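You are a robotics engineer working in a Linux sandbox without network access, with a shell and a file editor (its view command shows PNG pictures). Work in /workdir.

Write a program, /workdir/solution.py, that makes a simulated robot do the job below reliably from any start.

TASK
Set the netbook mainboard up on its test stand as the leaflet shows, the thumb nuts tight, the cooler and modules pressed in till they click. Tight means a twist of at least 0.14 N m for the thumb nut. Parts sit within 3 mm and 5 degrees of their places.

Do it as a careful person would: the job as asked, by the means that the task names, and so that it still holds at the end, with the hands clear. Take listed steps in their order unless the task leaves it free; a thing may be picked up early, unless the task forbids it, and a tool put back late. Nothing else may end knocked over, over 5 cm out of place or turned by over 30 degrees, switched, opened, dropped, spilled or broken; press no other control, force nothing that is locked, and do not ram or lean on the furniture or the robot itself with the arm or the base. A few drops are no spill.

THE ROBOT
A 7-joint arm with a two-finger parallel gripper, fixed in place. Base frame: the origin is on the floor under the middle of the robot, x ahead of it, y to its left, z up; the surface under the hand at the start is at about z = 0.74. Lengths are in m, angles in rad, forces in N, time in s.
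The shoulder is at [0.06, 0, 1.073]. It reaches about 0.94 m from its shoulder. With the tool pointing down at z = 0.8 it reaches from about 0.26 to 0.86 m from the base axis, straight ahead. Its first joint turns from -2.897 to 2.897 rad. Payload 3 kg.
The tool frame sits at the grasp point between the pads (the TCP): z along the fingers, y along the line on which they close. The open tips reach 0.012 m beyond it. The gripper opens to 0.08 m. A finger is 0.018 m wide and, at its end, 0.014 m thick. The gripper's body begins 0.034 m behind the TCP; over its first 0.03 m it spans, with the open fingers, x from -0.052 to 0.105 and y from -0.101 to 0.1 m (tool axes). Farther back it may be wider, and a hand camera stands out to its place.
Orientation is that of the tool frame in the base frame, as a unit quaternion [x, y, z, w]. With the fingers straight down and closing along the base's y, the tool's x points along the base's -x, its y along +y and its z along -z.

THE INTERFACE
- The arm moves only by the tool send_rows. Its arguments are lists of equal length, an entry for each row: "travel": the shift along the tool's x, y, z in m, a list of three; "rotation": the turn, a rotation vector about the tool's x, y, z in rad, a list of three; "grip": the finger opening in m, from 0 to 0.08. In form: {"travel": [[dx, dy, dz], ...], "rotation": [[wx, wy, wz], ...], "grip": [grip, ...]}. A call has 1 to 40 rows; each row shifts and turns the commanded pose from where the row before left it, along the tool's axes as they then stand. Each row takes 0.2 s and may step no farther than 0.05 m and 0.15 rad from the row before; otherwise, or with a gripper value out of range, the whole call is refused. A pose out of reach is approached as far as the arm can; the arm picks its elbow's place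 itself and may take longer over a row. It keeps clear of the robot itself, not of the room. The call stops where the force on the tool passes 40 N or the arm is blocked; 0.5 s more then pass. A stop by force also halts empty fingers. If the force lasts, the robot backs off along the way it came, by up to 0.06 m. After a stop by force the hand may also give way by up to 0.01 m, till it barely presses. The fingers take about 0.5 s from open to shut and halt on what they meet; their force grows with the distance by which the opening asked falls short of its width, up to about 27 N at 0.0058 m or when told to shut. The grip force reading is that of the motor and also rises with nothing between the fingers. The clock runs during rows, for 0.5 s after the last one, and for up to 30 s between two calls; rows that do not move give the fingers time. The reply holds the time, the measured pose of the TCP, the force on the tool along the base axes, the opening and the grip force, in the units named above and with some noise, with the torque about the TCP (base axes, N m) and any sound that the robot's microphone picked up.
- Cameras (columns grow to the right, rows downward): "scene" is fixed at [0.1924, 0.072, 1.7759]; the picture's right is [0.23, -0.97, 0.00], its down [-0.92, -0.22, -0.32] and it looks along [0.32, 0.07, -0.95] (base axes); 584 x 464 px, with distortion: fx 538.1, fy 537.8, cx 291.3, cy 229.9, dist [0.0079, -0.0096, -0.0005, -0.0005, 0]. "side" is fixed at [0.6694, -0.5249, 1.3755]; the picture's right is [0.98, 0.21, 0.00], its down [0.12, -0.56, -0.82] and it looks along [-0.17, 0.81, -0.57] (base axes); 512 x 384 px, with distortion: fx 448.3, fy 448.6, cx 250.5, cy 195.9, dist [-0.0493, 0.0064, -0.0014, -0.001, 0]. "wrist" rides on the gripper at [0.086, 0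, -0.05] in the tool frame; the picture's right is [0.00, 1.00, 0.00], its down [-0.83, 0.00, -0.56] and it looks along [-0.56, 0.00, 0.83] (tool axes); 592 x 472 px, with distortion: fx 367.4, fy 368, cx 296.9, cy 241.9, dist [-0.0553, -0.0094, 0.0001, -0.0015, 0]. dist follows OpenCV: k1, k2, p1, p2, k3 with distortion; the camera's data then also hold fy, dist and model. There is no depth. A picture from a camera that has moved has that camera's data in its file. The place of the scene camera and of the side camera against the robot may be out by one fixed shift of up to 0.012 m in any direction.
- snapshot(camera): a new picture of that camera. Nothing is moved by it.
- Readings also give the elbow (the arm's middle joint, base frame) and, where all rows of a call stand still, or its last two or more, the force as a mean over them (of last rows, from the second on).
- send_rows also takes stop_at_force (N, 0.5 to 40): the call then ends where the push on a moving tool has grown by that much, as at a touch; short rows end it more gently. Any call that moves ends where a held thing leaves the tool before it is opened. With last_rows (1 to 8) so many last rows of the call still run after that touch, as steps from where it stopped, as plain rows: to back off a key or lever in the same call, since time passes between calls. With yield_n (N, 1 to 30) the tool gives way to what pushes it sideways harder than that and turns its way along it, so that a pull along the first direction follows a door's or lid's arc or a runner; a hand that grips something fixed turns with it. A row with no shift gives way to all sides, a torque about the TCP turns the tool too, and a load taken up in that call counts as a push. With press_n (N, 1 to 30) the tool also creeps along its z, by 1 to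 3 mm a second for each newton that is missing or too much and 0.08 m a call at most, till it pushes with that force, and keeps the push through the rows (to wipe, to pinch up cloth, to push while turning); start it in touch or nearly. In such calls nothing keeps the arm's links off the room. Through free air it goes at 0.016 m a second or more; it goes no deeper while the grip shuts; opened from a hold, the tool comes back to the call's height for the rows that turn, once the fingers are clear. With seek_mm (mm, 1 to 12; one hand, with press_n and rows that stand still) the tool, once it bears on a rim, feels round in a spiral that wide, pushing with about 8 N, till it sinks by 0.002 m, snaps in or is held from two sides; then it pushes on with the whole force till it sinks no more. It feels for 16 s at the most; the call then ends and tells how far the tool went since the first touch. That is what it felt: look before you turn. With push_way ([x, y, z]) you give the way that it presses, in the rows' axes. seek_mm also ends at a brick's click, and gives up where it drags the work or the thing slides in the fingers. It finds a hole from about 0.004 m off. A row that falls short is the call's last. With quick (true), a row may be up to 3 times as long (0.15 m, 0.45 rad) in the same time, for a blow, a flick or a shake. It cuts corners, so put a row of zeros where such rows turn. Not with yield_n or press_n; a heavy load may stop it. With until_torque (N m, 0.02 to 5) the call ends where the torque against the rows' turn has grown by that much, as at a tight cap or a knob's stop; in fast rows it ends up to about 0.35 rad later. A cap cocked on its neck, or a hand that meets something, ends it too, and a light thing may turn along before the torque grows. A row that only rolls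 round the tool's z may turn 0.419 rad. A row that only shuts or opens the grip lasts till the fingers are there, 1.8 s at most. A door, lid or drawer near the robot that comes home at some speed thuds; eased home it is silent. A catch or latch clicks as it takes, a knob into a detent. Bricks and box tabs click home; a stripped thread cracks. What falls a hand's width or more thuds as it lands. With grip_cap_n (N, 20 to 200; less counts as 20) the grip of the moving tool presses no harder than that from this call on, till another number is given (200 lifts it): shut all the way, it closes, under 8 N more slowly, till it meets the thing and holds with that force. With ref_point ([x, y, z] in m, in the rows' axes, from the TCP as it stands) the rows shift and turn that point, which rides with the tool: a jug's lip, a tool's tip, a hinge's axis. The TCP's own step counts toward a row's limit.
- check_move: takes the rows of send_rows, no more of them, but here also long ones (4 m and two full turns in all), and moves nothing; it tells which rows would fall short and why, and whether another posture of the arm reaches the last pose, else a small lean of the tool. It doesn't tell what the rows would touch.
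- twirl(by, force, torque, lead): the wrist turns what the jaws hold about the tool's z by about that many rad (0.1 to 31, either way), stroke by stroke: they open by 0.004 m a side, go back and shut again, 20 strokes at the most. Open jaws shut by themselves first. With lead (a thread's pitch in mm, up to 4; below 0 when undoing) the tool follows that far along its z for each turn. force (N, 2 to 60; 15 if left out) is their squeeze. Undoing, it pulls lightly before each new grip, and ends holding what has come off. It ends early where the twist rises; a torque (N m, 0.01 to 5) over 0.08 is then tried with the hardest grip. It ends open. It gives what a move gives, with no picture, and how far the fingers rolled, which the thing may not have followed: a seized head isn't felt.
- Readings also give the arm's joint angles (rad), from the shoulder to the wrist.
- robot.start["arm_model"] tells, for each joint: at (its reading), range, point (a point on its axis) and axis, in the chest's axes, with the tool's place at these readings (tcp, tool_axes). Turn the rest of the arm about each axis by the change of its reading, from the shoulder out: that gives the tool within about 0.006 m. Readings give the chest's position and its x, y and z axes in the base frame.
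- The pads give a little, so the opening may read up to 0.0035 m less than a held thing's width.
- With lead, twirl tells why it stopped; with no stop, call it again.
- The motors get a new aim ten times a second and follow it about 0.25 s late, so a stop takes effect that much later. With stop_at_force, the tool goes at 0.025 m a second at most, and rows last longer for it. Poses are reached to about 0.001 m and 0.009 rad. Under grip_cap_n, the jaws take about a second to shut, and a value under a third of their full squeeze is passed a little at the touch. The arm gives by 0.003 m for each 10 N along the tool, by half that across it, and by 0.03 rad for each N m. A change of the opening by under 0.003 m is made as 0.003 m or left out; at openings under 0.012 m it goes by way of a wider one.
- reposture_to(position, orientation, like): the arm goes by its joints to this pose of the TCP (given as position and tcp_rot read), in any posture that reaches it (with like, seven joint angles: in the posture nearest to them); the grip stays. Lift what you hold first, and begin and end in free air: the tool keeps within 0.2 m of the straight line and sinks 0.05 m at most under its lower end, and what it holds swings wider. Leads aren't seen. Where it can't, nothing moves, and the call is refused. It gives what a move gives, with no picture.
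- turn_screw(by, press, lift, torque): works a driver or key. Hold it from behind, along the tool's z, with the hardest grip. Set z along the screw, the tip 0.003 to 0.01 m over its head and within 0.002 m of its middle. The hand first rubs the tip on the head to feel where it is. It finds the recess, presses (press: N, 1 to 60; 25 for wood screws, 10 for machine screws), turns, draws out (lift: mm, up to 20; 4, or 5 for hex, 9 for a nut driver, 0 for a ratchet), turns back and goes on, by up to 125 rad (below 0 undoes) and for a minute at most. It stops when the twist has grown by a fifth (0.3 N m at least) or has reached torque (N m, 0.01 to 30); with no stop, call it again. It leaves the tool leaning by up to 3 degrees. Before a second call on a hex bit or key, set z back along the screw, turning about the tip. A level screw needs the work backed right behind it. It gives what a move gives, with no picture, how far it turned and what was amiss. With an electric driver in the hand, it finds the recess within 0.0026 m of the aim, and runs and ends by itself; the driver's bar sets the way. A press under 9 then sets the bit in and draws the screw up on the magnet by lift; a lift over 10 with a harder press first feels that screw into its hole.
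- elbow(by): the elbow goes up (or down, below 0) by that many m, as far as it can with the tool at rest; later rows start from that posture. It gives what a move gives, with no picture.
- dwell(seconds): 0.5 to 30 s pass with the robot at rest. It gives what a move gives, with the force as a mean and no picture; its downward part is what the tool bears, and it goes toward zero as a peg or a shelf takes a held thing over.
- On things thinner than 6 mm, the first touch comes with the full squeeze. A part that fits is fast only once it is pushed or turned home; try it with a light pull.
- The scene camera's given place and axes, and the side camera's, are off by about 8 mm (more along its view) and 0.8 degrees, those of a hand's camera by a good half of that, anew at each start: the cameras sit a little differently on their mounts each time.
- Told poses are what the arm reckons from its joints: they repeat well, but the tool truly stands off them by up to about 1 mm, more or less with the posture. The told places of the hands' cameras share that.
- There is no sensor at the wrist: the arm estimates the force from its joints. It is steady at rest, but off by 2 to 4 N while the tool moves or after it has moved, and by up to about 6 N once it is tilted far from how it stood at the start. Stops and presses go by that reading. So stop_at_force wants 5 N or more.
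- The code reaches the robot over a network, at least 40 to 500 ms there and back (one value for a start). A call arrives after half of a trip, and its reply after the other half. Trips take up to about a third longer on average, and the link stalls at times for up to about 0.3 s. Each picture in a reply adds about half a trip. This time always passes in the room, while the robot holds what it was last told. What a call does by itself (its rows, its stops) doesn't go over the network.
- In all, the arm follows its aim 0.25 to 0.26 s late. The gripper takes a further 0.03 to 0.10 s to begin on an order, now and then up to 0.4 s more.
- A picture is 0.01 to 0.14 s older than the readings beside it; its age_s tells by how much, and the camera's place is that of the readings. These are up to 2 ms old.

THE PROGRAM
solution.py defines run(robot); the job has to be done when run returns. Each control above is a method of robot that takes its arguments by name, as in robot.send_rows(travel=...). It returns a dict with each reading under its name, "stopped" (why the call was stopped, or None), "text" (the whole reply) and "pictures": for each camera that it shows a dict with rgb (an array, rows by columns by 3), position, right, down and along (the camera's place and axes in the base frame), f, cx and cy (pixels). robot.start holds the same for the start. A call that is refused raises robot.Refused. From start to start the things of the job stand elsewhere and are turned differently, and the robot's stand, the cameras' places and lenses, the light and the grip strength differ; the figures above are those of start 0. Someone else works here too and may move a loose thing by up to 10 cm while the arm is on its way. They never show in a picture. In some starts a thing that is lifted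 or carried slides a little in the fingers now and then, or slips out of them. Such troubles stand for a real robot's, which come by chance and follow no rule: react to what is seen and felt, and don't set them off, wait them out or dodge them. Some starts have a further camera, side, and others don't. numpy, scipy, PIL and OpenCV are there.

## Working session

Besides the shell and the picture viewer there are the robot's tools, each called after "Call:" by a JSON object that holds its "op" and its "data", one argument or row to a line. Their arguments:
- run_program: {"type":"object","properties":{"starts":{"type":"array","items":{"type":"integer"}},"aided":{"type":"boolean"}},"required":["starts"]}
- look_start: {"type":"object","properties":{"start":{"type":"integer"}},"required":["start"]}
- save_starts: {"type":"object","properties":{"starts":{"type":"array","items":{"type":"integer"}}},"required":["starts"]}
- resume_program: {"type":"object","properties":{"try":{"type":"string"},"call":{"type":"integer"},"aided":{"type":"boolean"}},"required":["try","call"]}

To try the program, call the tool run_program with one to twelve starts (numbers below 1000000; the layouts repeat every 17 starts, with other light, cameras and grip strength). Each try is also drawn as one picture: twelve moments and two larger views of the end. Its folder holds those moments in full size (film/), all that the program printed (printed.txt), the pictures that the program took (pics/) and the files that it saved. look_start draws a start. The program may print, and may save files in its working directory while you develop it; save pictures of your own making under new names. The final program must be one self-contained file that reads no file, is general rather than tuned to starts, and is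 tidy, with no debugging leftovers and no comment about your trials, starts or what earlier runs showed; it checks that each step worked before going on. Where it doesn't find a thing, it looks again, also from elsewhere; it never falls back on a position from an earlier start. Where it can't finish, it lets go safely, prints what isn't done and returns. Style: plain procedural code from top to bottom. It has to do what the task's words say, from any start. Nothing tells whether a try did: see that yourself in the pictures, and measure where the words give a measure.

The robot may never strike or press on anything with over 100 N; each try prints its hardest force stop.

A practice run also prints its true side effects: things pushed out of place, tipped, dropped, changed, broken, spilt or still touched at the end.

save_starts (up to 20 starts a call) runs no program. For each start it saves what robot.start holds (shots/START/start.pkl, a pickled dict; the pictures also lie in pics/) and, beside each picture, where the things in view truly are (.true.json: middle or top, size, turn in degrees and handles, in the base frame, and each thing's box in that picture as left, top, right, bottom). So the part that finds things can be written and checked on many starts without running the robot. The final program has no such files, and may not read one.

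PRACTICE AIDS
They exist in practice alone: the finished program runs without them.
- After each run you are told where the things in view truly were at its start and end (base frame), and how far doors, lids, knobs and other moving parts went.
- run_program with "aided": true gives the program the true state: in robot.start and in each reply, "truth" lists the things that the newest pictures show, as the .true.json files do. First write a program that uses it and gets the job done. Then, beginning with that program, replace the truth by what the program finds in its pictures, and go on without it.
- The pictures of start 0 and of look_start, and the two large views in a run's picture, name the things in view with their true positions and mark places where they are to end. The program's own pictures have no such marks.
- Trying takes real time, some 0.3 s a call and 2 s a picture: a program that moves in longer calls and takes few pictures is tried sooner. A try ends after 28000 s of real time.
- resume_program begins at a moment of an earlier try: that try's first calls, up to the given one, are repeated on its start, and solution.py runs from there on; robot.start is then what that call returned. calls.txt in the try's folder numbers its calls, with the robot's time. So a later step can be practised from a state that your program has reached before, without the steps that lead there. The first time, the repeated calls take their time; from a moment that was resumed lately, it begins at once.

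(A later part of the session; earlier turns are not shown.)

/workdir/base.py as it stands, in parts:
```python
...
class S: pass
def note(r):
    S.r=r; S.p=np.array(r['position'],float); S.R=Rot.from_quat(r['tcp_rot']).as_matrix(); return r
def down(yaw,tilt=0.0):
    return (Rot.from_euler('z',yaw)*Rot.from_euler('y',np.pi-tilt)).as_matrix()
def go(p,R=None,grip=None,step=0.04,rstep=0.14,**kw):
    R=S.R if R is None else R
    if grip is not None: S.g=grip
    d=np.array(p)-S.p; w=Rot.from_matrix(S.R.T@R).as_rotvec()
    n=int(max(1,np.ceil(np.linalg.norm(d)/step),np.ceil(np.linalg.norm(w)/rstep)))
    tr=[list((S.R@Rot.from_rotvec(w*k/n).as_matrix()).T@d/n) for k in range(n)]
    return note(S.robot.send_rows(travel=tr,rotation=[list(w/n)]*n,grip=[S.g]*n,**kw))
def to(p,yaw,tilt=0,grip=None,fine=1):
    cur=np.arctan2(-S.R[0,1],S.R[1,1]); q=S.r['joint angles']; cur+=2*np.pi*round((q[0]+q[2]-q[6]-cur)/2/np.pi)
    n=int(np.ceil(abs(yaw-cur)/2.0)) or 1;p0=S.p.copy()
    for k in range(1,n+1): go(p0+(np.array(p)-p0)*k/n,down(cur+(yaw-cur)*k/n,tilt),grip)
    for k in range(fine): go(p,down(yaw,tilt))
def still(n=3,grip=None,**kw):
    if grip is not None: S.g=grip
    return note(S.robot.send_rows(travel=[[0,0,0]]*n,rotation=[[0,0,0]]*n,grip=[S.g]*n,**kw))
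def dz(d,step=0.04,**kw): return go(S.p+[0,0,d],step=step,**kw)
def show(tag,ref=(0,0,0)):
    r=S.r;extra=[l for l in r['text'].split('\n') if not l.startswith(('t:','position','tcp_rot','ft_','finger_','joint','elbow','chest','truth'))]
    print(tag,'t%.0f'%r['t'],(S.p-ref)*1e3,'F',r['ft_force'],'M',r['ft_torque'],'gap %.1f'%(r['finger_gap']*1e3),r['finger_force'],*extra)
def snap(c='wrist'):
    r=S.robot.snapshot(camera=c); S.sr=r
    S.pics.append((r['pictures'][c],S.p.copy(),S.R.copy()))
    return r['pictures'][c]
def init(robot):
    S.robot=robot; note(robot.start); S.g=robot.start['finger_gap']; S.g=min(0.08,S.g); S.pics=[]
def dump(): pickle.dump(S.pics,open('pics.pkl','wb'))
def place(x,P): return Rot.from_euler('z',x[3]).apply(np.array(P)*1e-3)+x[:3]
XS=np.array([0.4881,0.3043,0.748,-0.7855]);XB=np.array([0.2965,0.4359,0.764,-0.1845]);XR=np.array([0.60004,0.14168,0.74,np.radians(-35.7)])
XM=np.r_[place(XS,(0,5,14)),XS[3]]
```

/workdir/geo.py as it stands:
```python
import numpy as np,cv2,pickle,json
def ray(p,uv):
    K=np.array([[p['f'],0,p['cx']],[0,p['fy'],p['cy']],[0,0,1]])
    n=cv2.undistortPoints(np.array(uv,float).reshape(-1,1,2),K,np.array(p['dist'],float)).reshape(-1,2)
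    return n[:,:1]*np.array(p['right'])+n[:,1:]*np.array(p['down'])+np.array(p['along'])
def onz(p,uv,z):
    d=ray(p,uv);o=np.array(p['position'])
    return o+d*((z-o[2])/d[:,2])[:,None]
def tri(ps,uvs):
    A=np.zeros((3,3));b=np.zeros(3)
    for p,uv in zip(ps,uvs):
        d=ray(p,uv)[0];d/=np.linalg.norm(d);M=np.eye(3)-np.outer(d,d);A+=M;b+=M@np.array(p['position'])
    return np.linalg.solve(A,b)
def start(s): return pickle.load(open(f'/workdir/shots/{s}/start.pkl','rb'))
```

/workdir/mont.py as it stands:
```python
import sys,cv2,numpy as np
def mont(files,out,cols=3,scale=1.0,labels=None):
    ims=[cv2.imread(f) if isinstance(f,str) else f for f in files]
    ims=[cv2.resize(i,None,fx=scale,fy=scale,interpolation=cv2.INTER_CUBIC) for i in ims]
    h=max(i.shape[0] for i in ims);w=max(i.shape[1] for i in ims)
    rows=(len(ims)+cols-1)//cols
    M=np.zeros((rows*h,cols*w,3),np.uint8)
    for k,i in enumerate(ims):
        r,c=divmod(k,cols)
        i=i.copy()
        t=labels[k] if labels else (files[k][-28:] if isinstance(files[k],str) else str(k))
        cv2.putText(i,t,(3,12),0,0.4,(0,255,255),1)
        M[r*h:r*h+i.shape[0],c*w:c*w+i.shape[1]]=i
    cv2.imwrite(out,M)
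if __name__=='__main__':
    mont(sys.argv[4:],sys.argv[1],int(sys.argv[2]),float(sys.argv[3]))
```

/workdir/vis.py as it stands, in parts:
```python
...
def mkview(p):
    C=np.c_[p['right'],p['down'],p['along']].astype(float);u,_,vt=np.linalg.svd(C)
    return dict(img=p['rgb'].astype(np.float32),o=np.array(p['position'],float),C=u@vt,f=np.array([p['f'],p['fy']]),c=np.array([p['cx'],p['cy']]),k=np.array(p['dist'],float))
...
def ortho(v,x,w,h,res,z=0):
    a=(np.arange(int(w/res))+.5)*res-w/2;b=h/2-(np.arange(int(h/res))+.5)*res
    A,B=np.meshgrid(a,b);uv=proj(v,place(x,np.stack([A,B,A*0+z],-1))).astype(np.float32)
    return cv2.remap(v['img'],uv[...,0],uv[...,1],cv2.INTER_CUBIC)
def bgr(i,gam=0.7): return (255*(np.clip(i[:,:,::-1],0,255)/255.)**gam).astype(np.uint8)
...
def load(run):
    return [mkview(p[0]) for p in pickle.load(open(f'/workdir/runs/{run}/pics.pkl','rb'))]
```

Call:
{"op": "run_program", "data": {
  "starts": [0]
}}

```text
start 0: the program ran to its end; ended at 153 s after 126 calls; force stops 0; side effects: none; picture: runs/009_start0/film.png
truly, at the start (base frame, m): nylon spacer middle [0.455, 0.442, 0.746], turned -36.0 degrees; nylon spacer middle [0.324, 0.21, 0.746], turned -6.0 degrees; nylon spacer middle [0.439, 0.067, 0.746], turned -104.0 degrees; nylon spacer middle [0.639, 0.295, 0.746], turned -164.0 degrees; netbook mainboard middle [0.296, 0.436, 0.769], turned -11.0 degrees; thumb nut middle [0.387, 0.205, 0.746], turned 34.0 degrees; thumb nut middle [0.675, -0.025, 0.746], turned -30.0 degrees; thumb nut middle [0.258, 0.234, 0.746], turned -161.0 degrees; thumb nut middle [0.63, -0.039, 0.746], turned 70.0 degrees; copper heat sink middle [0.839, 0.192, 0.751], turned 75.0 degrees; clip-on fan middle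 [0.676, 0.065, 0.747], turned -149.0 degrees; memory module middle [0.64, 0.198, 0.759], turned -126.0 degrees; memory module middle [0.619, 0.168, 0.759], turned -126.0 degrees; drive card middle [0.577, 0.153, 0.765], turned -36.0 degrees; radio card middle [0.619, 0.123, 0.759], turned -36.0 degrees; fault code display middle [0.556, 0.124, 0.761], turned -36.0 degrees
truly, at the end (base frame, m): nylon spacer middle [0.455, 0.442, 0.746], turned -36.0 degrees; nylon spacer middle [0.324, 0.21, 0.746], turned -6.0 degrees; nylon spacer middle [0.439, 0.067, 0.746], turned -104.0 degrees; nylon spacer middle [0.639, 0.295, 0.746], turned -164.0 degrees; netbook mainboard middle [0.296, 0.436, 0.769], turned -11.0 degrees; thumb nut middle [0.387, 0.205, 0.746], turned 34.0 degrees; thumb nut middle [0.675, -0.025, 0.746], turned -30.0 degrees; thumb nut middle [0.258, 0.234, 0.746], turned -161.0 degrees; thumb nut middle [0.63, -0.039, 0.746], turned 70.0 degrees; copper heat sink middle [0.839, 0.192, 0.751], turned 75.0 degrees; clip-on fan middle [0.676, 0.065, 0.747], turned -149.0 degrees; memory module middle [0.64, 0.198, 0.759], turned -126.0 degrees; memory module middle [0.619, 0.168, 0.759], turned -126.0 degrees; drive card middle [0.577, 0.153, 0.765], turned -36.0 degrees; radio card middle [0.619, 0.123, 0.759], turned -36.0 degrees; fault code display middle [0.556, 0.124, 0.761], turned -36.0 degrees
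[ 0.1 -0.1 -0.9]
M [0, 0, 0.035] 1 [-0.3 -0.4  0. ] [-0.1 -0.2 -0.1] [-0.1 -0.2 -0.1] [-0.1 -0.2 -0.1] [-0.1 -0.2 -0.1]
M [0.02, 0, 0] 1 [-0.3 -0.3 -0.9] [-0.4 -0.4 -1. ] [-0.4 -0.4 -1. ] [-0.4 -0.4 -1. ] [-0.4 -0.4 -1. ]
M [0, 0.02, 0] 2 [-0.1 -0.8 -0.8] [-0.1 -0.9 -0.6] [-0.1 -0.8 -0.6] [-0.1 -0.8 -0.6] [-0.1 -0.8 -0.6]
M [0, 0, -0.02] 4 [-0.1 -0.2 -0.4] [-0.2 -0.4 -0.4] [-0.2 -0.3 -0.5] [-0.2 -0.4 -0.5] [-0.2 -0.4 -0.5]
s [ 0.  -0.   0.2] [0. 0. 0.] [-0.2 -0.4 -0.7]
s [ 0.  -0.2  0.1] [0. 0. 0.] [-0.2 -0.2 -0.8]
s [ 0.4  0.3 -0.2] [0.5 0.2 0.1] [-0.1 -0.3 -0.5]
s [-0.4 -0.2  0. ] [-0.1  0.1  0.1] [ 0.2 -0.  -0.4]
s [-0.7 -0.1 -0.4] [-0.9 -0.2  0.1] [ 0.  -0.1  0.1]
s [-0.2 -0.2 -0.1] [0.2 0.  0.1] [0.4 0.1 0.3]
s [ 0.1  0.3 -0. ] [-0.1  0.  -0.1] [ 0.2 -0.2  0.2]
s [ 0.4 -0.2  0.1] [0. 0. 0.] [-0.2 -0.   0.1]
slow [-0.1 -0.1 -0.2] [-0.1 -0.   0. ] [-0.3  0.1 -0.1] [ 0.  -0.  -0.2] [-0.1 -0.  -0.3] [-0.2  0.2 -0.2] [-0.2  0.1 -0.2] [-0.1 -0.  -0.4] [ 0.  -0.1 -0.3] [ 0.  -0.2 -0.5]
guard [ 0.  -0.  -0.2] [ 0.2 -0.1 -0.5] [ 0.1 -0.2 -0.7] [ 0.1 -0.2 -0.2] [ 0.2 -0.1 -0.3] [ 0.2 -0.1 -0.6]
M [0, 0, -0.02] 1 [ 0.5 -1.1  0.7] [ 0.1 -0.8  0.4] [ 0.1 -0.8  0.5] [ 0.1 -0.8  0.5] [ 0.1 -0.8  0.5]
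M [0, 0, -0.01] 10 [ 0.  -0.6  0.1] [-0.1 -0.6  0. ] [-0.1 -0.6  0.1] [-0.1 -0.6  0. ] [-0.1 -0.6  0. ]
M [0, 0, -0.005] 10 [-0.2 -0.5  0.5] [-0.2 -0.4  0.6] [-0.2 -0.4  0.6] [-0.2 -0.4  0.6] [-0.2 -0.4  0.6]
M [0, 0, 0.035] 1 [-0.3 -0.6  0.2] [-0.1 -0.3  0.1] [-0.1 -0.3  0.1] [-0.1 -0.3  0.1] [-0.1 -0.3  0.1]
M [0.02, 0, 0] 1 [ 0.7 -0.6  0.7] [ 0.2 -0.8  0.3] [ 0.2 -0.8  0.3] [ 0.2 -0.8  0.3] [ 0.2 -0.8  0.3]
M [0, 0.02, 0] 2 [-0.1 -1.  -0.3] [ 0.1 -1.   0. ] [ 0.1 -1.   0.1] [ 0.1 -1.   0. ] [ 0.1 -1.   0. ]
M [0, 0, -0.02] 4 [ 0.2 -0.6  0. ] [ 0.1 -0.7  0.2] [ 0.2 -0.7  0.2] [ 0.1 -0.7  0.2] [ 0.1 -0.7  0.2]
s [ 0.3  0.  -0.2] [0. 0. 0.] [-0.2 -0.7  0.4]
s [-0.3 -0.1  0.1] [0. 0. 0.] [ 0.1 -0.6  0.3]
s [-0.3 -0.1 -0. ] [0. 0. 0.] [ 0.4 -0.5  0.3]
s [0.2 0.1 0.1] [0. 0. 0.] [ 0.2 -0.6  0.2]
s [-0.2 -0.   0.2] [0. 0. 0.] [ 0.4 -0.6  0. ]
s [ 0.4 -0.4  0.5] [ 0.2 -1.2  1.1] [ 0.2 -1.4  0.6]
s [0.4 0.2 0.1] [ 0.   0.1 -0.2] [-0.2 -1.5  0.3]
s [-0.1  0.4  0.6] [-0.2  1.2  0. ] [-0.3 -0.7 -0.3]
slow [-0.3 -0.8  0.7] [-0.3 -0.8  0.6] [-0.5 -0.7  0.6] [-0.5 -0.9  0.6] [ 0.3 -0.7  0.3] [ 0.1 -0.5  0.2] [ 0.2 -0.7  0.3] [ 0.4 -0.5  0.4] [ 0.2 -0.5  0.3] [ 0.1 -0.6  0.3]
guard [ 0.2 -0.6  0. ] [ 0.4 -0.4  0.6] [ 0.3 -0.4  0.7] [ 0.4 -0.2  0.5] [ 0.6 -1.3  0.1] [ 0.5 -1.3 -0.1]
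```

```bash
cd /workdir; d=$(ls -d runs/* | tail -1); head -17 $d/printed.txt | cut -c1-420
```

```text
M [0, 0, -0.02] 1 [ 0.3  0.2 -0.1] [ 0.1  0.1 -0.1] [ 0.1  0.1 -0.2] [ 0.1  0.1 -0.2] [ 0.1  0.1 -0.2]
M [0, 0, -0.01] 10 [ 0.  -0.3  0. ] [-0.1 -0.3 -0.1] [-0.1 -0.3 -0.1] [-0.1 -0.3 -0.1] [-0.1 -0.3 -0.1]
M [0, 0, -0.005] 10 [-0.1 -0.3  0.3] [ 0.1 -0.2 -0.9] [ 0.1 -0.1 -0.9] [ 0.1 -0.1 -0.9] [ 0.1 -0.1 -0.9]
M [0, 0, 0.035] 1 [-0.3 -0.4  0. ] [-0.1 -0.2 -0.1] [-0.1 -0.2 -0.1] [-0.1 -0.2 -0.1] [-0.1 -0.2 -0.1]
M [0.02, 0, 0] 1 [-0.3 -0.3 -0.9] [-0.4 -0.4 -1. ] [-0.4 -0.4 -1. ] [-0.4 -0.4 -1. ] [-0.4 -0.4 -1. ]
M [0, 0.02, 0] 2 [-0.1 -0.8 -0.8] [-0.1 -0.9 -0.6] [-0.1 -0.8 -0.6] [-0.1 -0.8 -0.6] [-0.1 -0.8 -0.6]
M [0, 0, -0.02] 4 [-0.1 -0.2 -0.4] [-0.2 -0.4 -0.4] [-0.2 -0.3 -0.5] [-0.2 -0.4 -0.5] [-0.2 -0.4 -0.5]
s [ 0.  -0.   0.2] [0. 0. 0.] [-0.2 -0.4 -0.7]
s [ 0.  -0.2  0.1] [0. 0. 0.] [-0.2 -0.2 -0.8]
s [ 0.4  0.3 -0.2] [0.5 0.2 0.1] [-0.1 -0.3 -0.5]
s [-0.4 -0.2  0. ] [-0.1  0.1  0.1] [ 0.2 -0.  -0.4]
s [-0.7 -0.1 -0.4] [-0.9 -0.2  0.1] [ 0.  -0.1  0.1]
s [-0.2 -0.2 -0.1] [0.2 0.  0.1] [0.4 0.1 0.3]
s [ 0.1  0.3 -0. ] [-0.1  0.  -0.1] [ 0.2 -0.2  0.2]
s [ 0.4 -0.2  0.1] [0. 0. 0.] [-0.2 -0.   0.1]
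slow [-0.1 -0.1 -0.2] [-0.1 -0.   0. ] [-0.3  0.1 -0.1] [ 0.  -0.  -0.2] [-0.1 -0.  -0.3] [-0.2  0.2 -0.2] [-0.2  0.1 -0.2] [-0.1 -0.  -0.4] [ 0.  -0.1 -0.3] [ 0.  -0.2 -0.5]
guard [ 0.  -0.  -0.2] [ 0.2 -0.1 -0.5] [ 0.1 -0.2 -0.7] [ 0.1 -0.2 -0.2] [ 0.2 -0.1 -0.3] [ 0.2 -0.1 -0.6]
```

```bash
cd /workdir
cat >> base.py <<'E'
def Rz(a): return Rot.from_euler('z',a).as_matrix()
def heading(R):
    y=np.arctan2(-R[0,1],R[1,1]); return y,np.arcsin(-R[2,0])
def pick(c,yaw,tilt,opening,tag):
    R=down(yaw,tilt); to(S.p*[1,1,0]+[0,0,max(S.p[2],0.88)],heading(S.R)[0] if 0 else yaw,0,fine=0); to(c*[1,1,0]+[0,0,0.87],yaw,tilt,grip=opening,fine=0)
    go(c+[0,0,0.04],R); go(c+[0,0,0.025],R); go(c,R,step=0.002,stop_at_force=8); show(tag+' at',c); snap(); still(1,0.0); show('shut',c); snap(); off=S.R.T@(c-S.p); dz(0.02,0.002); show('up',c); dz(0.07); snap(); return off
def put(t,yaw,tilt,off,h,opening,force=32,extra=0.012):
    R=down(yaw,tilt); t=t-R@off; to(t+[0,0,0.09],yaw,tilt,fine=0); go(t+[0,0,h+0.012],R); go(t+[0,0,h+0.003],R); snap(); show('over',t)
    go(t-[0,0,0.002],R,step=0.001,stop_at_force=7); show('touch',t); snap()
    for k in range(int(extra/0.001)):
        note(S.robot.send_rows(travel=[list(R.T@[0,0,-0.001])],rotation=[[0,0,0]],grip=[0.0])); show(' p',t)
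        if S.r['ft_force'][2]>force or 'click' in S.r['text']: break
    print(S.r.keys())
    snap(); still(3,opening); show('open',t); dz(0.05,0.01); snap()
E
sed -i "s/'elbow','chest','truth'/'elbow','chest','truth','stops so far','mean force'/; s/,\*extra)/,*[e[:60] for e in extra])/" base.py
cat base.py > solution.py; cat >> solution.py <<'E'
def run(robot):
    init(robot)
    X=XS[3];Y=X+np.pi/2
    off=pick(np.array([0.8392,0.1919,0.7625]),np.radians(-15.2),0.2,0.06,'sink')
    put(place(XM,(-24,0,22.5+1.5)),Y,0.2,off,0.007,0.05)
    off=pick(np.array([0.676,0.065,0.757]),np.radians(31),0,0.06,'fan')
    put(place(XM,(-24,0,23.5-5+17)),Y,0,off,0.006,0.054)
    off=pick(place(XR,(0,32.8,4+30-2)),XR[3]+np.pi/2,0,0.079,'mem')
    put(place(XM,(14,12,1+30-2)),X+np.pi,0,off,0.006,0.076)
    off=pick(place(XR,(26,-3.6,4+30)),XR[3],0,0.014,'radio')
    put(place(XM,(-24,-43.8,1+30)),X,0,off,0.006,0.007)
    dump()
E
```

```text
(no output)
```

Call:
{"op": "resume_program", "data": {
  "try": "008_start0",
  "call": 130
}}

```text
start 0: the program ran to its end; ended at 575 s after 133 calls; force stops 0; side effects: none; picture: runs/010_start0/film.png
truly, at the start (base frame, m): nylon spacer middle [0.455, 0.442, 0.746], turned -36.0 degrees; nylon spacer middle [0.324, 0.21, 0.746], turned -6.0 degrees; nylon spacer middle [0.439, 0.067, 0.746], turned -104.0 degrees; nylon spacer middle [0.639, 0.295, 0.746], turned -164.0 degrees; netbook mainboard middle [0.296, 0.436, 0.769], turned -11.0 degrees; thumb nut middle [0.387, 0.205, 0.746], turned 34.0 degrees; thumb nut middle [0.675, -0.025, 0.746], turned -30.0 degrees; thumb nut middle [0.258, 0.234, 0.746], turned -161.0 degrees; thumb nut middle [0.63, -0.039, 0.746], turned 70.0 degrees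; copper heat sink middle [0.839, 0.192, 0.751], turned 75.0 degrees; clip-on fan middle [0.676, 0.065, 0.747], turned -149.0 degrees; memory module middle [0.64, 0.198, 0.759], turned -126.0 degrees; memory module middle [0.619, 0.168, 0.759], turned -126.0 degrees; drive card middle [0.577, 0.153, 0.765], turned -36.0 degrees; radio card middle [0.619, 0.123, 0.759], turned -36.0 degrees; fault code display middle [0.556, 0.124, 0.761], turned -36.0 degrees
truly, at the end (base frame, m): netbook mainboard middle [0.492, 0.308, 0.767], turned -45.0 degrees; thumb nut middle [0.415, 0.325, 0.768], turned 47.0 degrees; thumb nut middle [0.675, -0.025, 0.746], turned -30.0 degrees; thumb nut middle [0.508, 0.231, 0.768], turned -160.0 degrees; thumb nut middle [0.63, -0.039, 0.746], turned 70.0 degrees; copper heat sink middle [0.475, 0.325, 0.775], turned 135.0 degrees; clip-on fan middle [0.475, 0.325, 0.788], turned -135.0 degrees; memory module middle [0.64, 0.198, 0.759], turned -126.0 degrees; memory module middle [0.511, 0.306, 0.777], turned -45.0 degrees; drive card middle [0.576, 0.153, 0.765], turned -36.0 degrees; radio card middle [0.619, 0.123, 0.759], turned -36.0 degrees; fault code display middle [0.555, 0.124, 0.761], turned -36.0 degrees; boot stick middle [0.599, 0.095, 0.767], turned -126.0 degrees; clock battery middle [0.558, 0.083, 0.758], turned -126.0 degrees; board rest middle [0.296, 0.436, 0.751], turned -11.0 degrees; large foam holder middle [0.6, 0.141, 0.745], turned -36.0 degrees
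0.25, 0.07] gap 67.1 27.0
 p t530 [ 0.9 -0.6  3. ] F [-4.8, -1.3, 19.2] M [-0.43, -0.24, 0.07] gap 67.1 26.6
 p t531 [ 1.  -0.6  3. ] F [-5.6, -1.8, 21.4] M [-0.44, -0.2, 0.08] gap 67.1 26.9
 p t532 [ 1.  -0.6  3. ] F [-6.1, -2.1, 23.6] M [-0.48, -0.17, 0.07] gap 67.1 26.7
 p t533 [ 1.  -0.6  3. ] F [-6.9, -2.7, 26.1] M [-0.5, -0.13, 0.07] gap 67.1 27.5
 p t534 [ 0.9 -0.3 -3.1] F [-3.9, -1.3, 16.2] M [-0.48, -0.32, 0.11] gap 67.2 26.8 heard: snap
dict_keys(['stopped', 'text', 't', 'position', 'tcp_rot', 'ft_force', 'ft_torque', 'finger_gap', 'finger_force', 'joint angles', 'elbow', "joints allow a turn about the tool's z of", 'chest position', 'chest axes', 'heard', 'stops so far', 'pictures'])
open t535 [ 0.8 -0.2 -3.1] F [-1.1, 0.7, 0.8] M [-0.16, -0.28, 0.17] gap 76.0 0.0
radio at t550 [-1.1  0.5 -1.6] F [-0.7, 1.7, 1.7] M [-0.19, -0.06, 0.02] gap 13.9 0.1
shut t551 [-1.   0.5 -1.5] F [-0.7, 1.8, 1.6] M [-0.2, -0.06, 0.03] gap 2.5 26.9
up t554 [-0.6  0.6 18.5] F [-0.9, 1.4, -0.5] M [0.0, -0.13, 0.04] gap 2.5 26.3
over t559 [-0.1  0.2  8.8] F [-0.9, 1.0, 1.2] M [-0.09, -0.23, -0.07] gap 0.0 21.2
touch t562 [-0.4  0.4 -2.4] F [-1.8, 0.4, 1.8] M [-0.09, -0.35, 0.05] gap 0.0 21.1
 p t562 [-0.5  0.2 -3.5] F [-1.4, 0.2, 2.4] M [-0.11, -0.32, 0.04] gap 0.0 21.5
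 p t563 [-0.4  0.1 -4.4] F [-1.1, 1.0, 2.7] M [-0.19, -0.26, -0.01] gap 0.0 21.1
 p t564 [-0.3  0.4 -5.5] F [-0.7, 0.7, 1.7] M [-0.19, -0.25, 0.02] gap 0.0 21.0
 p t565 [-0.3  0.3 -6.5] F [-1.1, 1.4, 1.2] M [-0.26, -0.33, 0.0] gap 0.0 21.1
 p t566 [-0.4  0.5 -7.4] F [-0.3, 1.7, 0.9] M [-0.28, -0.24, -0.03] gap 0.0 21.3
 p t566 [-0.4  0.5 -8.7] F [-1.0, 1.5, 0.8] M [-0.32, -0.3, -0.01] gap 0.0 21.3
 p t567 [-0.3  0.4 -9.6] F [-0.5, 1.8, 1.3] M [-0.33, -0.23, 0.03] gap 0.0 21.1
 p t568 [ -0.2   0.5 -10.5] F [-0.4, 1.1, 2.3] M [-0.25, -0.2, 0.02] gap 0.0 21.1
 p t569 [ -0.4   0.3 -11.4] F [0.4, 0.9, 2.6] M [-0.24, -0.09, 0.06] gap 0.0 21.1
 p t570 [ -0.3   0.4 -11.7] F [0.0, 1.1, 4.8] M [-0.26, -0.13, 0.06] gap 0.0 21.4
 p t570 [ -0.3   0.4 -11.7] F [-0.2, 0.9, 6.1] M [-0.27, -0.12, 0.05] gap 0.0 20.8
 p t571 [ -0.3   0.4 -11.8] F [-0.8, 0.3, 8.3] M [-0.27, -0.09, 0.06] gap 0.0 20.3
dict_keys(['stopped', 'text', 't', 'position', 'tcp_rot', 'ft_force', 'ft_torque', 'finger_gap', 'finger_force', 'joint angles', 'elbow', "joints allow a turn about the tool's z of", 'chest position', 'chest axes', 'stops so far', 'pictures'])
open t573 [ -1.6  -1.1 -10.8] F [-4.8, -2.8, 4.1] M [-0.04, -0.4, -0.09] gap 5.0 0.0
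```

```bash
cd /workdir; d=$(ls -d runs/* | tail -1); echo $d; cut -c1-190 $d/printed.txt | sed 's/ M \[[^]]*\]//'
```

```text
runs/010_start0
sink at t441 [-0.2 -0.4  0.4] F [-1.0, 0.7, 1.7] gap 59.5 0.0
shut t442 [-0.2 -0.3  0.8] F [-1.0, 0.9, 2.2] gap 39.9 27.2
up t445 [ 0.4 -0.8 20.7] F [-1.6, 1.4, -3.7] gap 39.9 27.3
over t450 [-0.6 -0.4  9.3] F [-1.6, -1.0, 1.1] gap 39.9 27.4
touch t454 [0.6 0.5 1.1] F [-1.4, 0.2, 1.9] gap 39.9 27.0 stopped in row 12: the force on the tool changed by as much 
 p t454 [0.6 0.5 1. ] F [-2.3, -0.1, 4.5] gap 39.9 27.3
 p t455 [0.7 0.5 1. ] F [-2.4, -0.1, 6.9] gap 39.9 26.7
 p t456 [0.7 0.5 1. ] F [-2.9, -0.8, 9.4] gap 39.9 26.8
 p t457 [0.7 0.5 0.9] F [-3.7, -1.1, 11.7] gap 39.9 27.2
 p t458 [0.7 0.5 0.9] F [-4.3, -1.4, 13.6] gap 39.9 26.9
 p t458 [0.7 0.5 0.9] F [-4.9, -1.8, 15.9] gap 39.9 26.9
 p t459 [0.7 0.5 0.8] F [-5.2, -2.2, 17.8] gap 39.9 26.6
 p t460 [0.7 0.5 0.8] F [-5.3, -2.5, 18.5] gap 39.9 26.9
 p t461 [0.8 0.5 0.7] F [-5.8, -2.8, 20.5] gap 39.9 26.6
 p t462 [0.8 0.5 0.6] F [-6.4, -3.3, 22.5] gap 39.9 26.7
 p t462 [ 0.9  0.  -0.6] F [-6.7, -5.9, 24.5] gap 39.9 26.8 heard: snap
 p t463 [ 0.9  0.  -0.6] F [-7.5, -6.7, 26.3] gap 39.9 26.9
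dict_keys(['stopped', 'text', 't', 'position', 'tcp_rot', 'ft_force', 'ft_torque', 'finger_gap', 'finger_force', 'joint angles', 'elbow', "joints allow a turn about the tool's z of", 'chest 
open t465 [ 0.9  0.1 -0.6] F [-0.8, 0.1, 1.8] gap 49.8 0.0
fan at t476 [ 0.  -0.3 -0.4] F [-0.9, 0.2, 2.0] gap 59.9 0.2
shut t478 [-0.1  0.1 -0.2] F [-0.3, 0.3, 1.0] gap 44.2 26.8
up t480 [ 0.3  0.1 19.3] F [-0.4, 1.0, -0.9] gap 44.2 26.7
over t487 [-0.2  0.6  8.9] F [-0.9, 0.5, 2.3] gap 44.2 27.3
touch t489 [ 0.9 -0.3  5.6] F [-0.2, 0.4, 1.6] gap 44.2 26.5 stopped in row 8: the force on the tool changed by as much a
 p t490 [ 0.9 -0.3  5.5] F [-0.5, 0.2, 3.1] gap 44.2 26.9
 p t491 [ 0.9 -0.3  5.4] F [-1.5, -0.5, 5.4] gap 44.2 27.4
 p t492 [ 0.9 -0.3  5.4] F [-2.3, -1.1, 7.7] gap 44.2 27.0
 p t492 [ 0.9 -0.3  5.4] F [-2.8, -1.6, 10.0] gap 44.2 27.0
 p t493 [ 0.9 -0.3  5.3] F [-3.6, -2.0, 12.4] gap 44.2 27.0
 p t494 [ 0.9 -0.3  5.3] F [-4.1, -2.6, 14.9] gap 44.2 27.0
 p t495 [ 0.9 -0.3  5.2] F [-4.6, -3.1, 17.4] gap 44.2 26.9
 p t495 [ 0.6 -0.8  4.3] F [-5.9, -3.9, 18.2] gap 44.2 26.8 heard: snap
 p t496 [ 0.6 -0.8  4.3] F [-6.3, -3.4, 20.4] gap 44.2 27.1
 p t497 [ 0.6 -0.8  4.3] F [-7.0, -4.0, 22.9] gap 44.2 27.0
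 p t498 [ 0.6 -0.7  4.3] F [-7.7, -4.7, 25.4] gap 44.2 27.0
 p t498 [ 0.6 -0.7  4.2] F [-8.4, -5.0, 27.8] gap 44.2 26.5
dict_keys(['stopped', 'text', 't', 'position', 'tcp_rot', 'ft_force', 'ft_torque', 'finger_gap', 'finger_force', 'joint angles', 'elbow', "joints allow a turn about the tool's z of", 'chest 
open t501 [-0.8  0.3  4.1] F [-0.4, 0.4, 0.3] gap 54.2 0.1
mem at t511 [-0.4  0.3  0.1] F [-0.3, 0.5, 1.1] gap 79.2 0.1
shut t513 [-0.4  0.3  0.2] F [-0.7, 0.2, 1.0] gap 67.1 27.3
up t516 [-0.4 -0.  19.5] F [-0.6, 1.6, -1.8] gap 67.1 27.0
over t521 [ 0.2 -0.5  8.8] F [-0.1, 0.1, 0.7] gap 67.1 27.1
touch t524 [ 0.7 -0.7  3.3] F [-1.1, 0.9, 3.1] gap 67.1 26.8 stopped in row 9: the force on the tool changed by as much a
 p t525 [ 0.6 -0.7  3.3] F [1.4, 1.5, 4.3] gap 67.1 27.0
 p t526 [ 0.7 -0.7  3.3] F [1.2, 0.9, 6.8] gap 67.1 26.7
 p t526 [ 0.7 -0.7  3.2] F [1.1, 2.6, 7.4] gap 67.1 26.6
 p t527 [ 0.8 -0.7  3.2] F [-2.3, -0.8, 11.7] gap 67.1 26.8
 p t528 [ 0.9 -0.7  3.1] F [-2.5, -1.2, 12.3] gap 67.1 27.2
 p t529 [ 0.9 -0.7  3.1] F [-3.1, -0.4, 14.5] gap 67.1 26.6
 p t530 [ 0.9 -0.6  3. ] F [-4.0, -0.7, 16.8] gap 67.1 27.0
 p t530 [ 0.9 -0.6  3. ] F [-4.8, -1.3, 19.2] gap 67.1 26.6
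 p t531 [ 1.  -0.6  3. ] F [-5.6, -1.8, 21.4] gap 67.1 26.9
 p t532 [ 1.  -0.6  3. ] F [-6.1, -2.1, 23.6] gap 67.1 26.7
 p t533 [ 1.  -0.6  3. ] F [-6.9, -2.7, 26.1] gap 67.1 27.5
 p t534 [ 0.9 -0.3 -3.1] F [-3.9, -1.3, 16.2] gap 67.2 26.8 heard: snap
dict_keys(['stopped', 'text', 't', 'position', 'tcp_rot', 'ft_force', 'ft_torque', 'finger_gap', 'finger_force', 'joint angles', 'elbow', "joints allow a turn about the tool's z of", 'chest 
open t535 [ 0.8 -0.2 -3.1] F [-1.1, 0.7, 0.8] gap 76.0 0.0
radio at t550 [-1.1  0.5 -1.6] F [-0.7, 1.7, 1.7] gap 13.9 0.1
shut t551 [-1.   0.5 -1.5] F [-0.7, 1.8, 1.6] gap 2.5 26.9
up t554 [-0.6  0.6 18.5] F [-0.9, 1.4, -0.5] gap 2.5 26.3
over t559 [-0.1  0.2  8.8] F [-0.9, 1.0, 1.2] gap 0.0 21.2
touch t562 [-0.4  0.4 -2.4] F [-1.8, 0.4, 1.8] gap 0.0 21.1
 p t562 [-0.5  0.2 -3.5] F [-1.4, 0.2, 2.4] gap 0.0 21.5
 p t563 [-0.4  0.1 -4.4] F [-1.1, 1.0, 2.7] gap 0.0 21.1
 p t564 [-0.3  0.4 -5.5] F [-0.7, 0.7, 1.7] gap 0.0 21.0
 p t565 [-0.3  0.3 -6.5] F [-1.1, 1.4, 1.2] gap 0.0 21.1
 p t566 [-0.4  0.5 -7.4] F [-0.3, 1.7, 0.9] gap 0.0 21.3
 p t566 [-0.4  0.5 -8.7] F [-1.0, 1.5, 0.8] gap 0.0 21.3
 p t567 [-0.3  0.4 -9.6] F [-0.5, 1.8, 1.3] gap 0.0 21.1
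 p t568 [ -0.2   0.5 -10.5] F [-0.4, 1.1, 2.3] gap 0.0 21.1
 p t569 [ -0.4   0.3 -11.4] F [0.4, 0.9, 2.6] gap 0.0 21.1
 p t570 [ -0.3   0.4 -11.7] F [0.0, 1.1, 4.8] gap 0.0 21.4
 p t570 [ -0.3   0.4 -11.7] F [-0.2, 0.9, 6.1] gap 0.0 20.8
 p t571 [ -0.3   0.4 -11.8] F [-0.8, 0.3, 8.3] gap 0.0 20.3
dict_keys(['stopped', 'text', 't', 'position', 'tcp_rot', 'ft_force', 'ft_torque', 'finger_gap', 'finger_force', 'joint angles', 'elbow', "joints allow a turn about the tool's z of", 'chest 
open t573 [ -1.6  -1.1 -10.8] F [-4.8, -2.8, 4.1] gap 5.0 0.0
```

```bash
cd /workdir; python3 -c "
import cv2,pickle,numpy as np
from mont import mont
P=pickle.load(open('runs/010_start0/pics.pkl','rb'));print(len(P))
def g(i,gam=0.6): return (255*(P[i][0]['rgb'][:,:,::-1]/255.)**gam).astype(np.uint8)
L=(2,3,5,8,9,11,15,16,17,18,19,20,21,22,23,27)
mont([g(i)[172:,110:490] for i in L],'tmp/a.png',4,1.25,[str(i) for i in L])
"
```

```text
28
```

View /workdir/tmp/a.png

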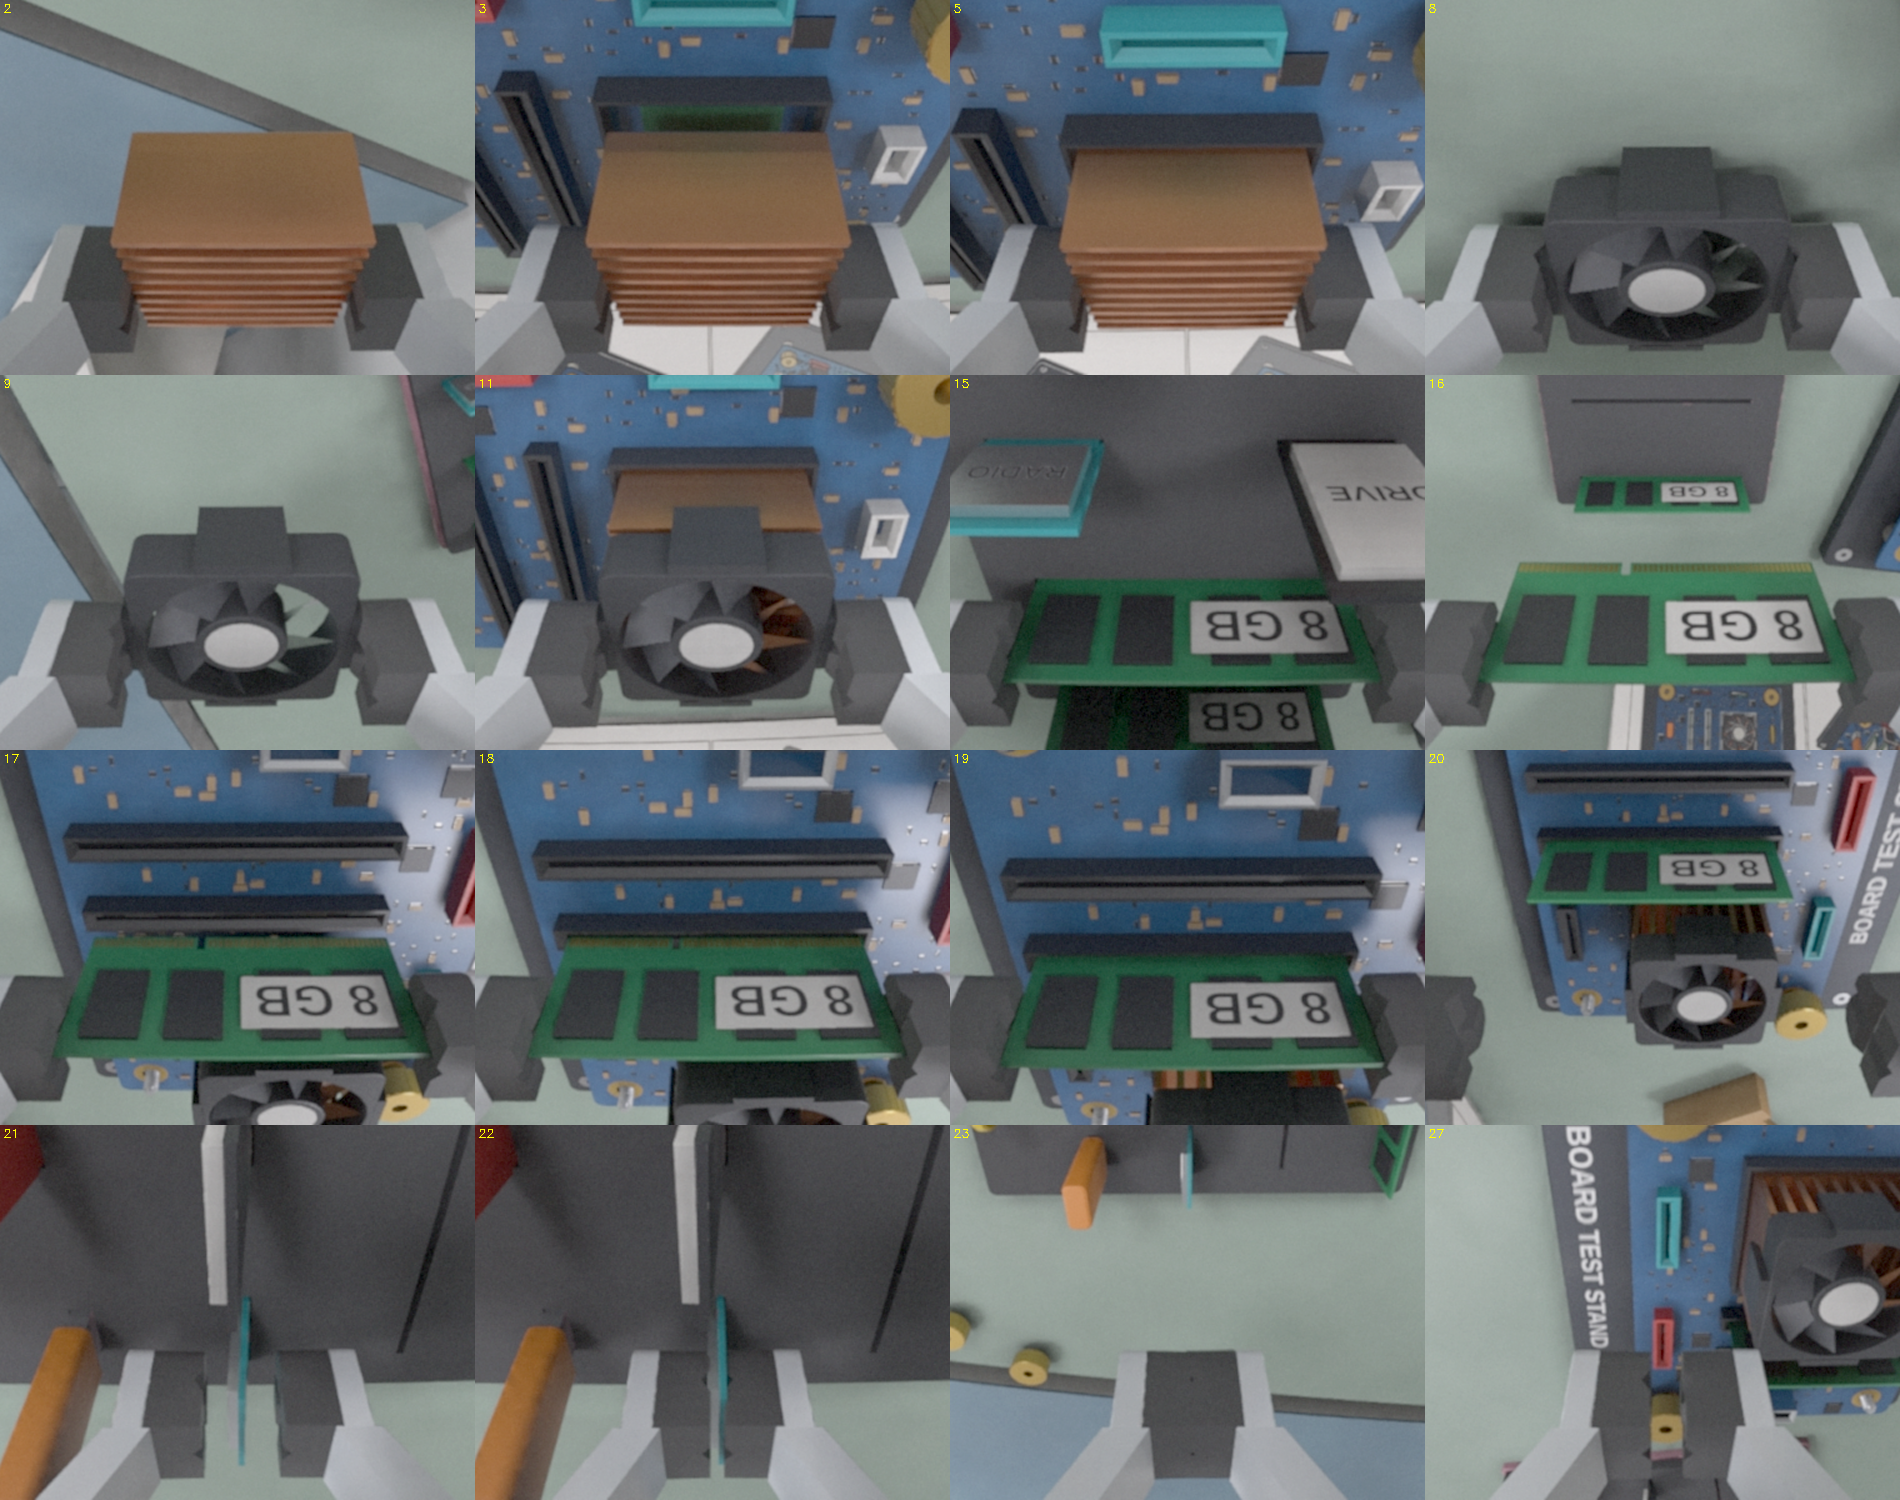

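```bash
cd /workdir
cat > lay.py <<'E'
from vis import *
import geo,json
from mont import mont
ims=[]
for s in range(17):
    v=mkview(geo.start(s)['pictures']['scene'])
    x=np.array([0.55,0.25,0.745,0]);res=0.004
    im=ortho(v,x,1.0,1.0,res);g=np.log(im.mean(2)+8)
    best=(-9,)
    for yaw in np.radians(np.arange(-135,45,2)):
        a=(np.arange(81)-40)*res;A,B=np.meshgrid(a,-a);u=A*np.cos(yaw)+B*np.sin(yaw);w=-A*np.sin(yaw)+B*np.cos(yaw)
        d=np.maximum(abs(u)-0.0945,abs(w)-0.0745);k=(d>0)*(d<0.016)/((d>0)*(d<0.016)).sum()-(d<0)/(d<0).sum()
        m=cv2.filter2D(np.clip(g,*np.percentile(g,[8,60])),-1,k.astype(np.float32));i,j=np.unravel_index(m.argmax(),m.shape)
        if m.max()>best[0]: best=(m.max(),yaw,j,i)
    xs=np.array([x[0]+(best[2]+.5)*res-.5,x[1]+.5-(best[3]+.5)*res,0.74,best[1]])
    print(s,xs[:2],round(np.degrees(xs[3])),round(best[0],2),end=' | ')
    o=bgr(ortho(v,xs,1.0,0.7,0.0025));cv2.drawMarker(o,(200,140),(0,0,255));ims.append(o)
mont(ims,'tmp/a.png',5,1)
E
python3 lay.py
```

```text
/workdir/lay.py:8: RuntimeWarning: invalid value encountered in log
  im=ortho(v,x,1.0,1.0,res);g=np.log(im.mean(2)+8)
Traceback (most recent call last):
  File "/workdir/lay.py", line 15, in <module>
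    xs=np.array([x[0]+(best[2]+.5)*res-.5,x[1]+.5-(best[3]+.5)*res,0.74,best[1]])
                       ~~~~^^^
IndexError: tuple index out of range
```

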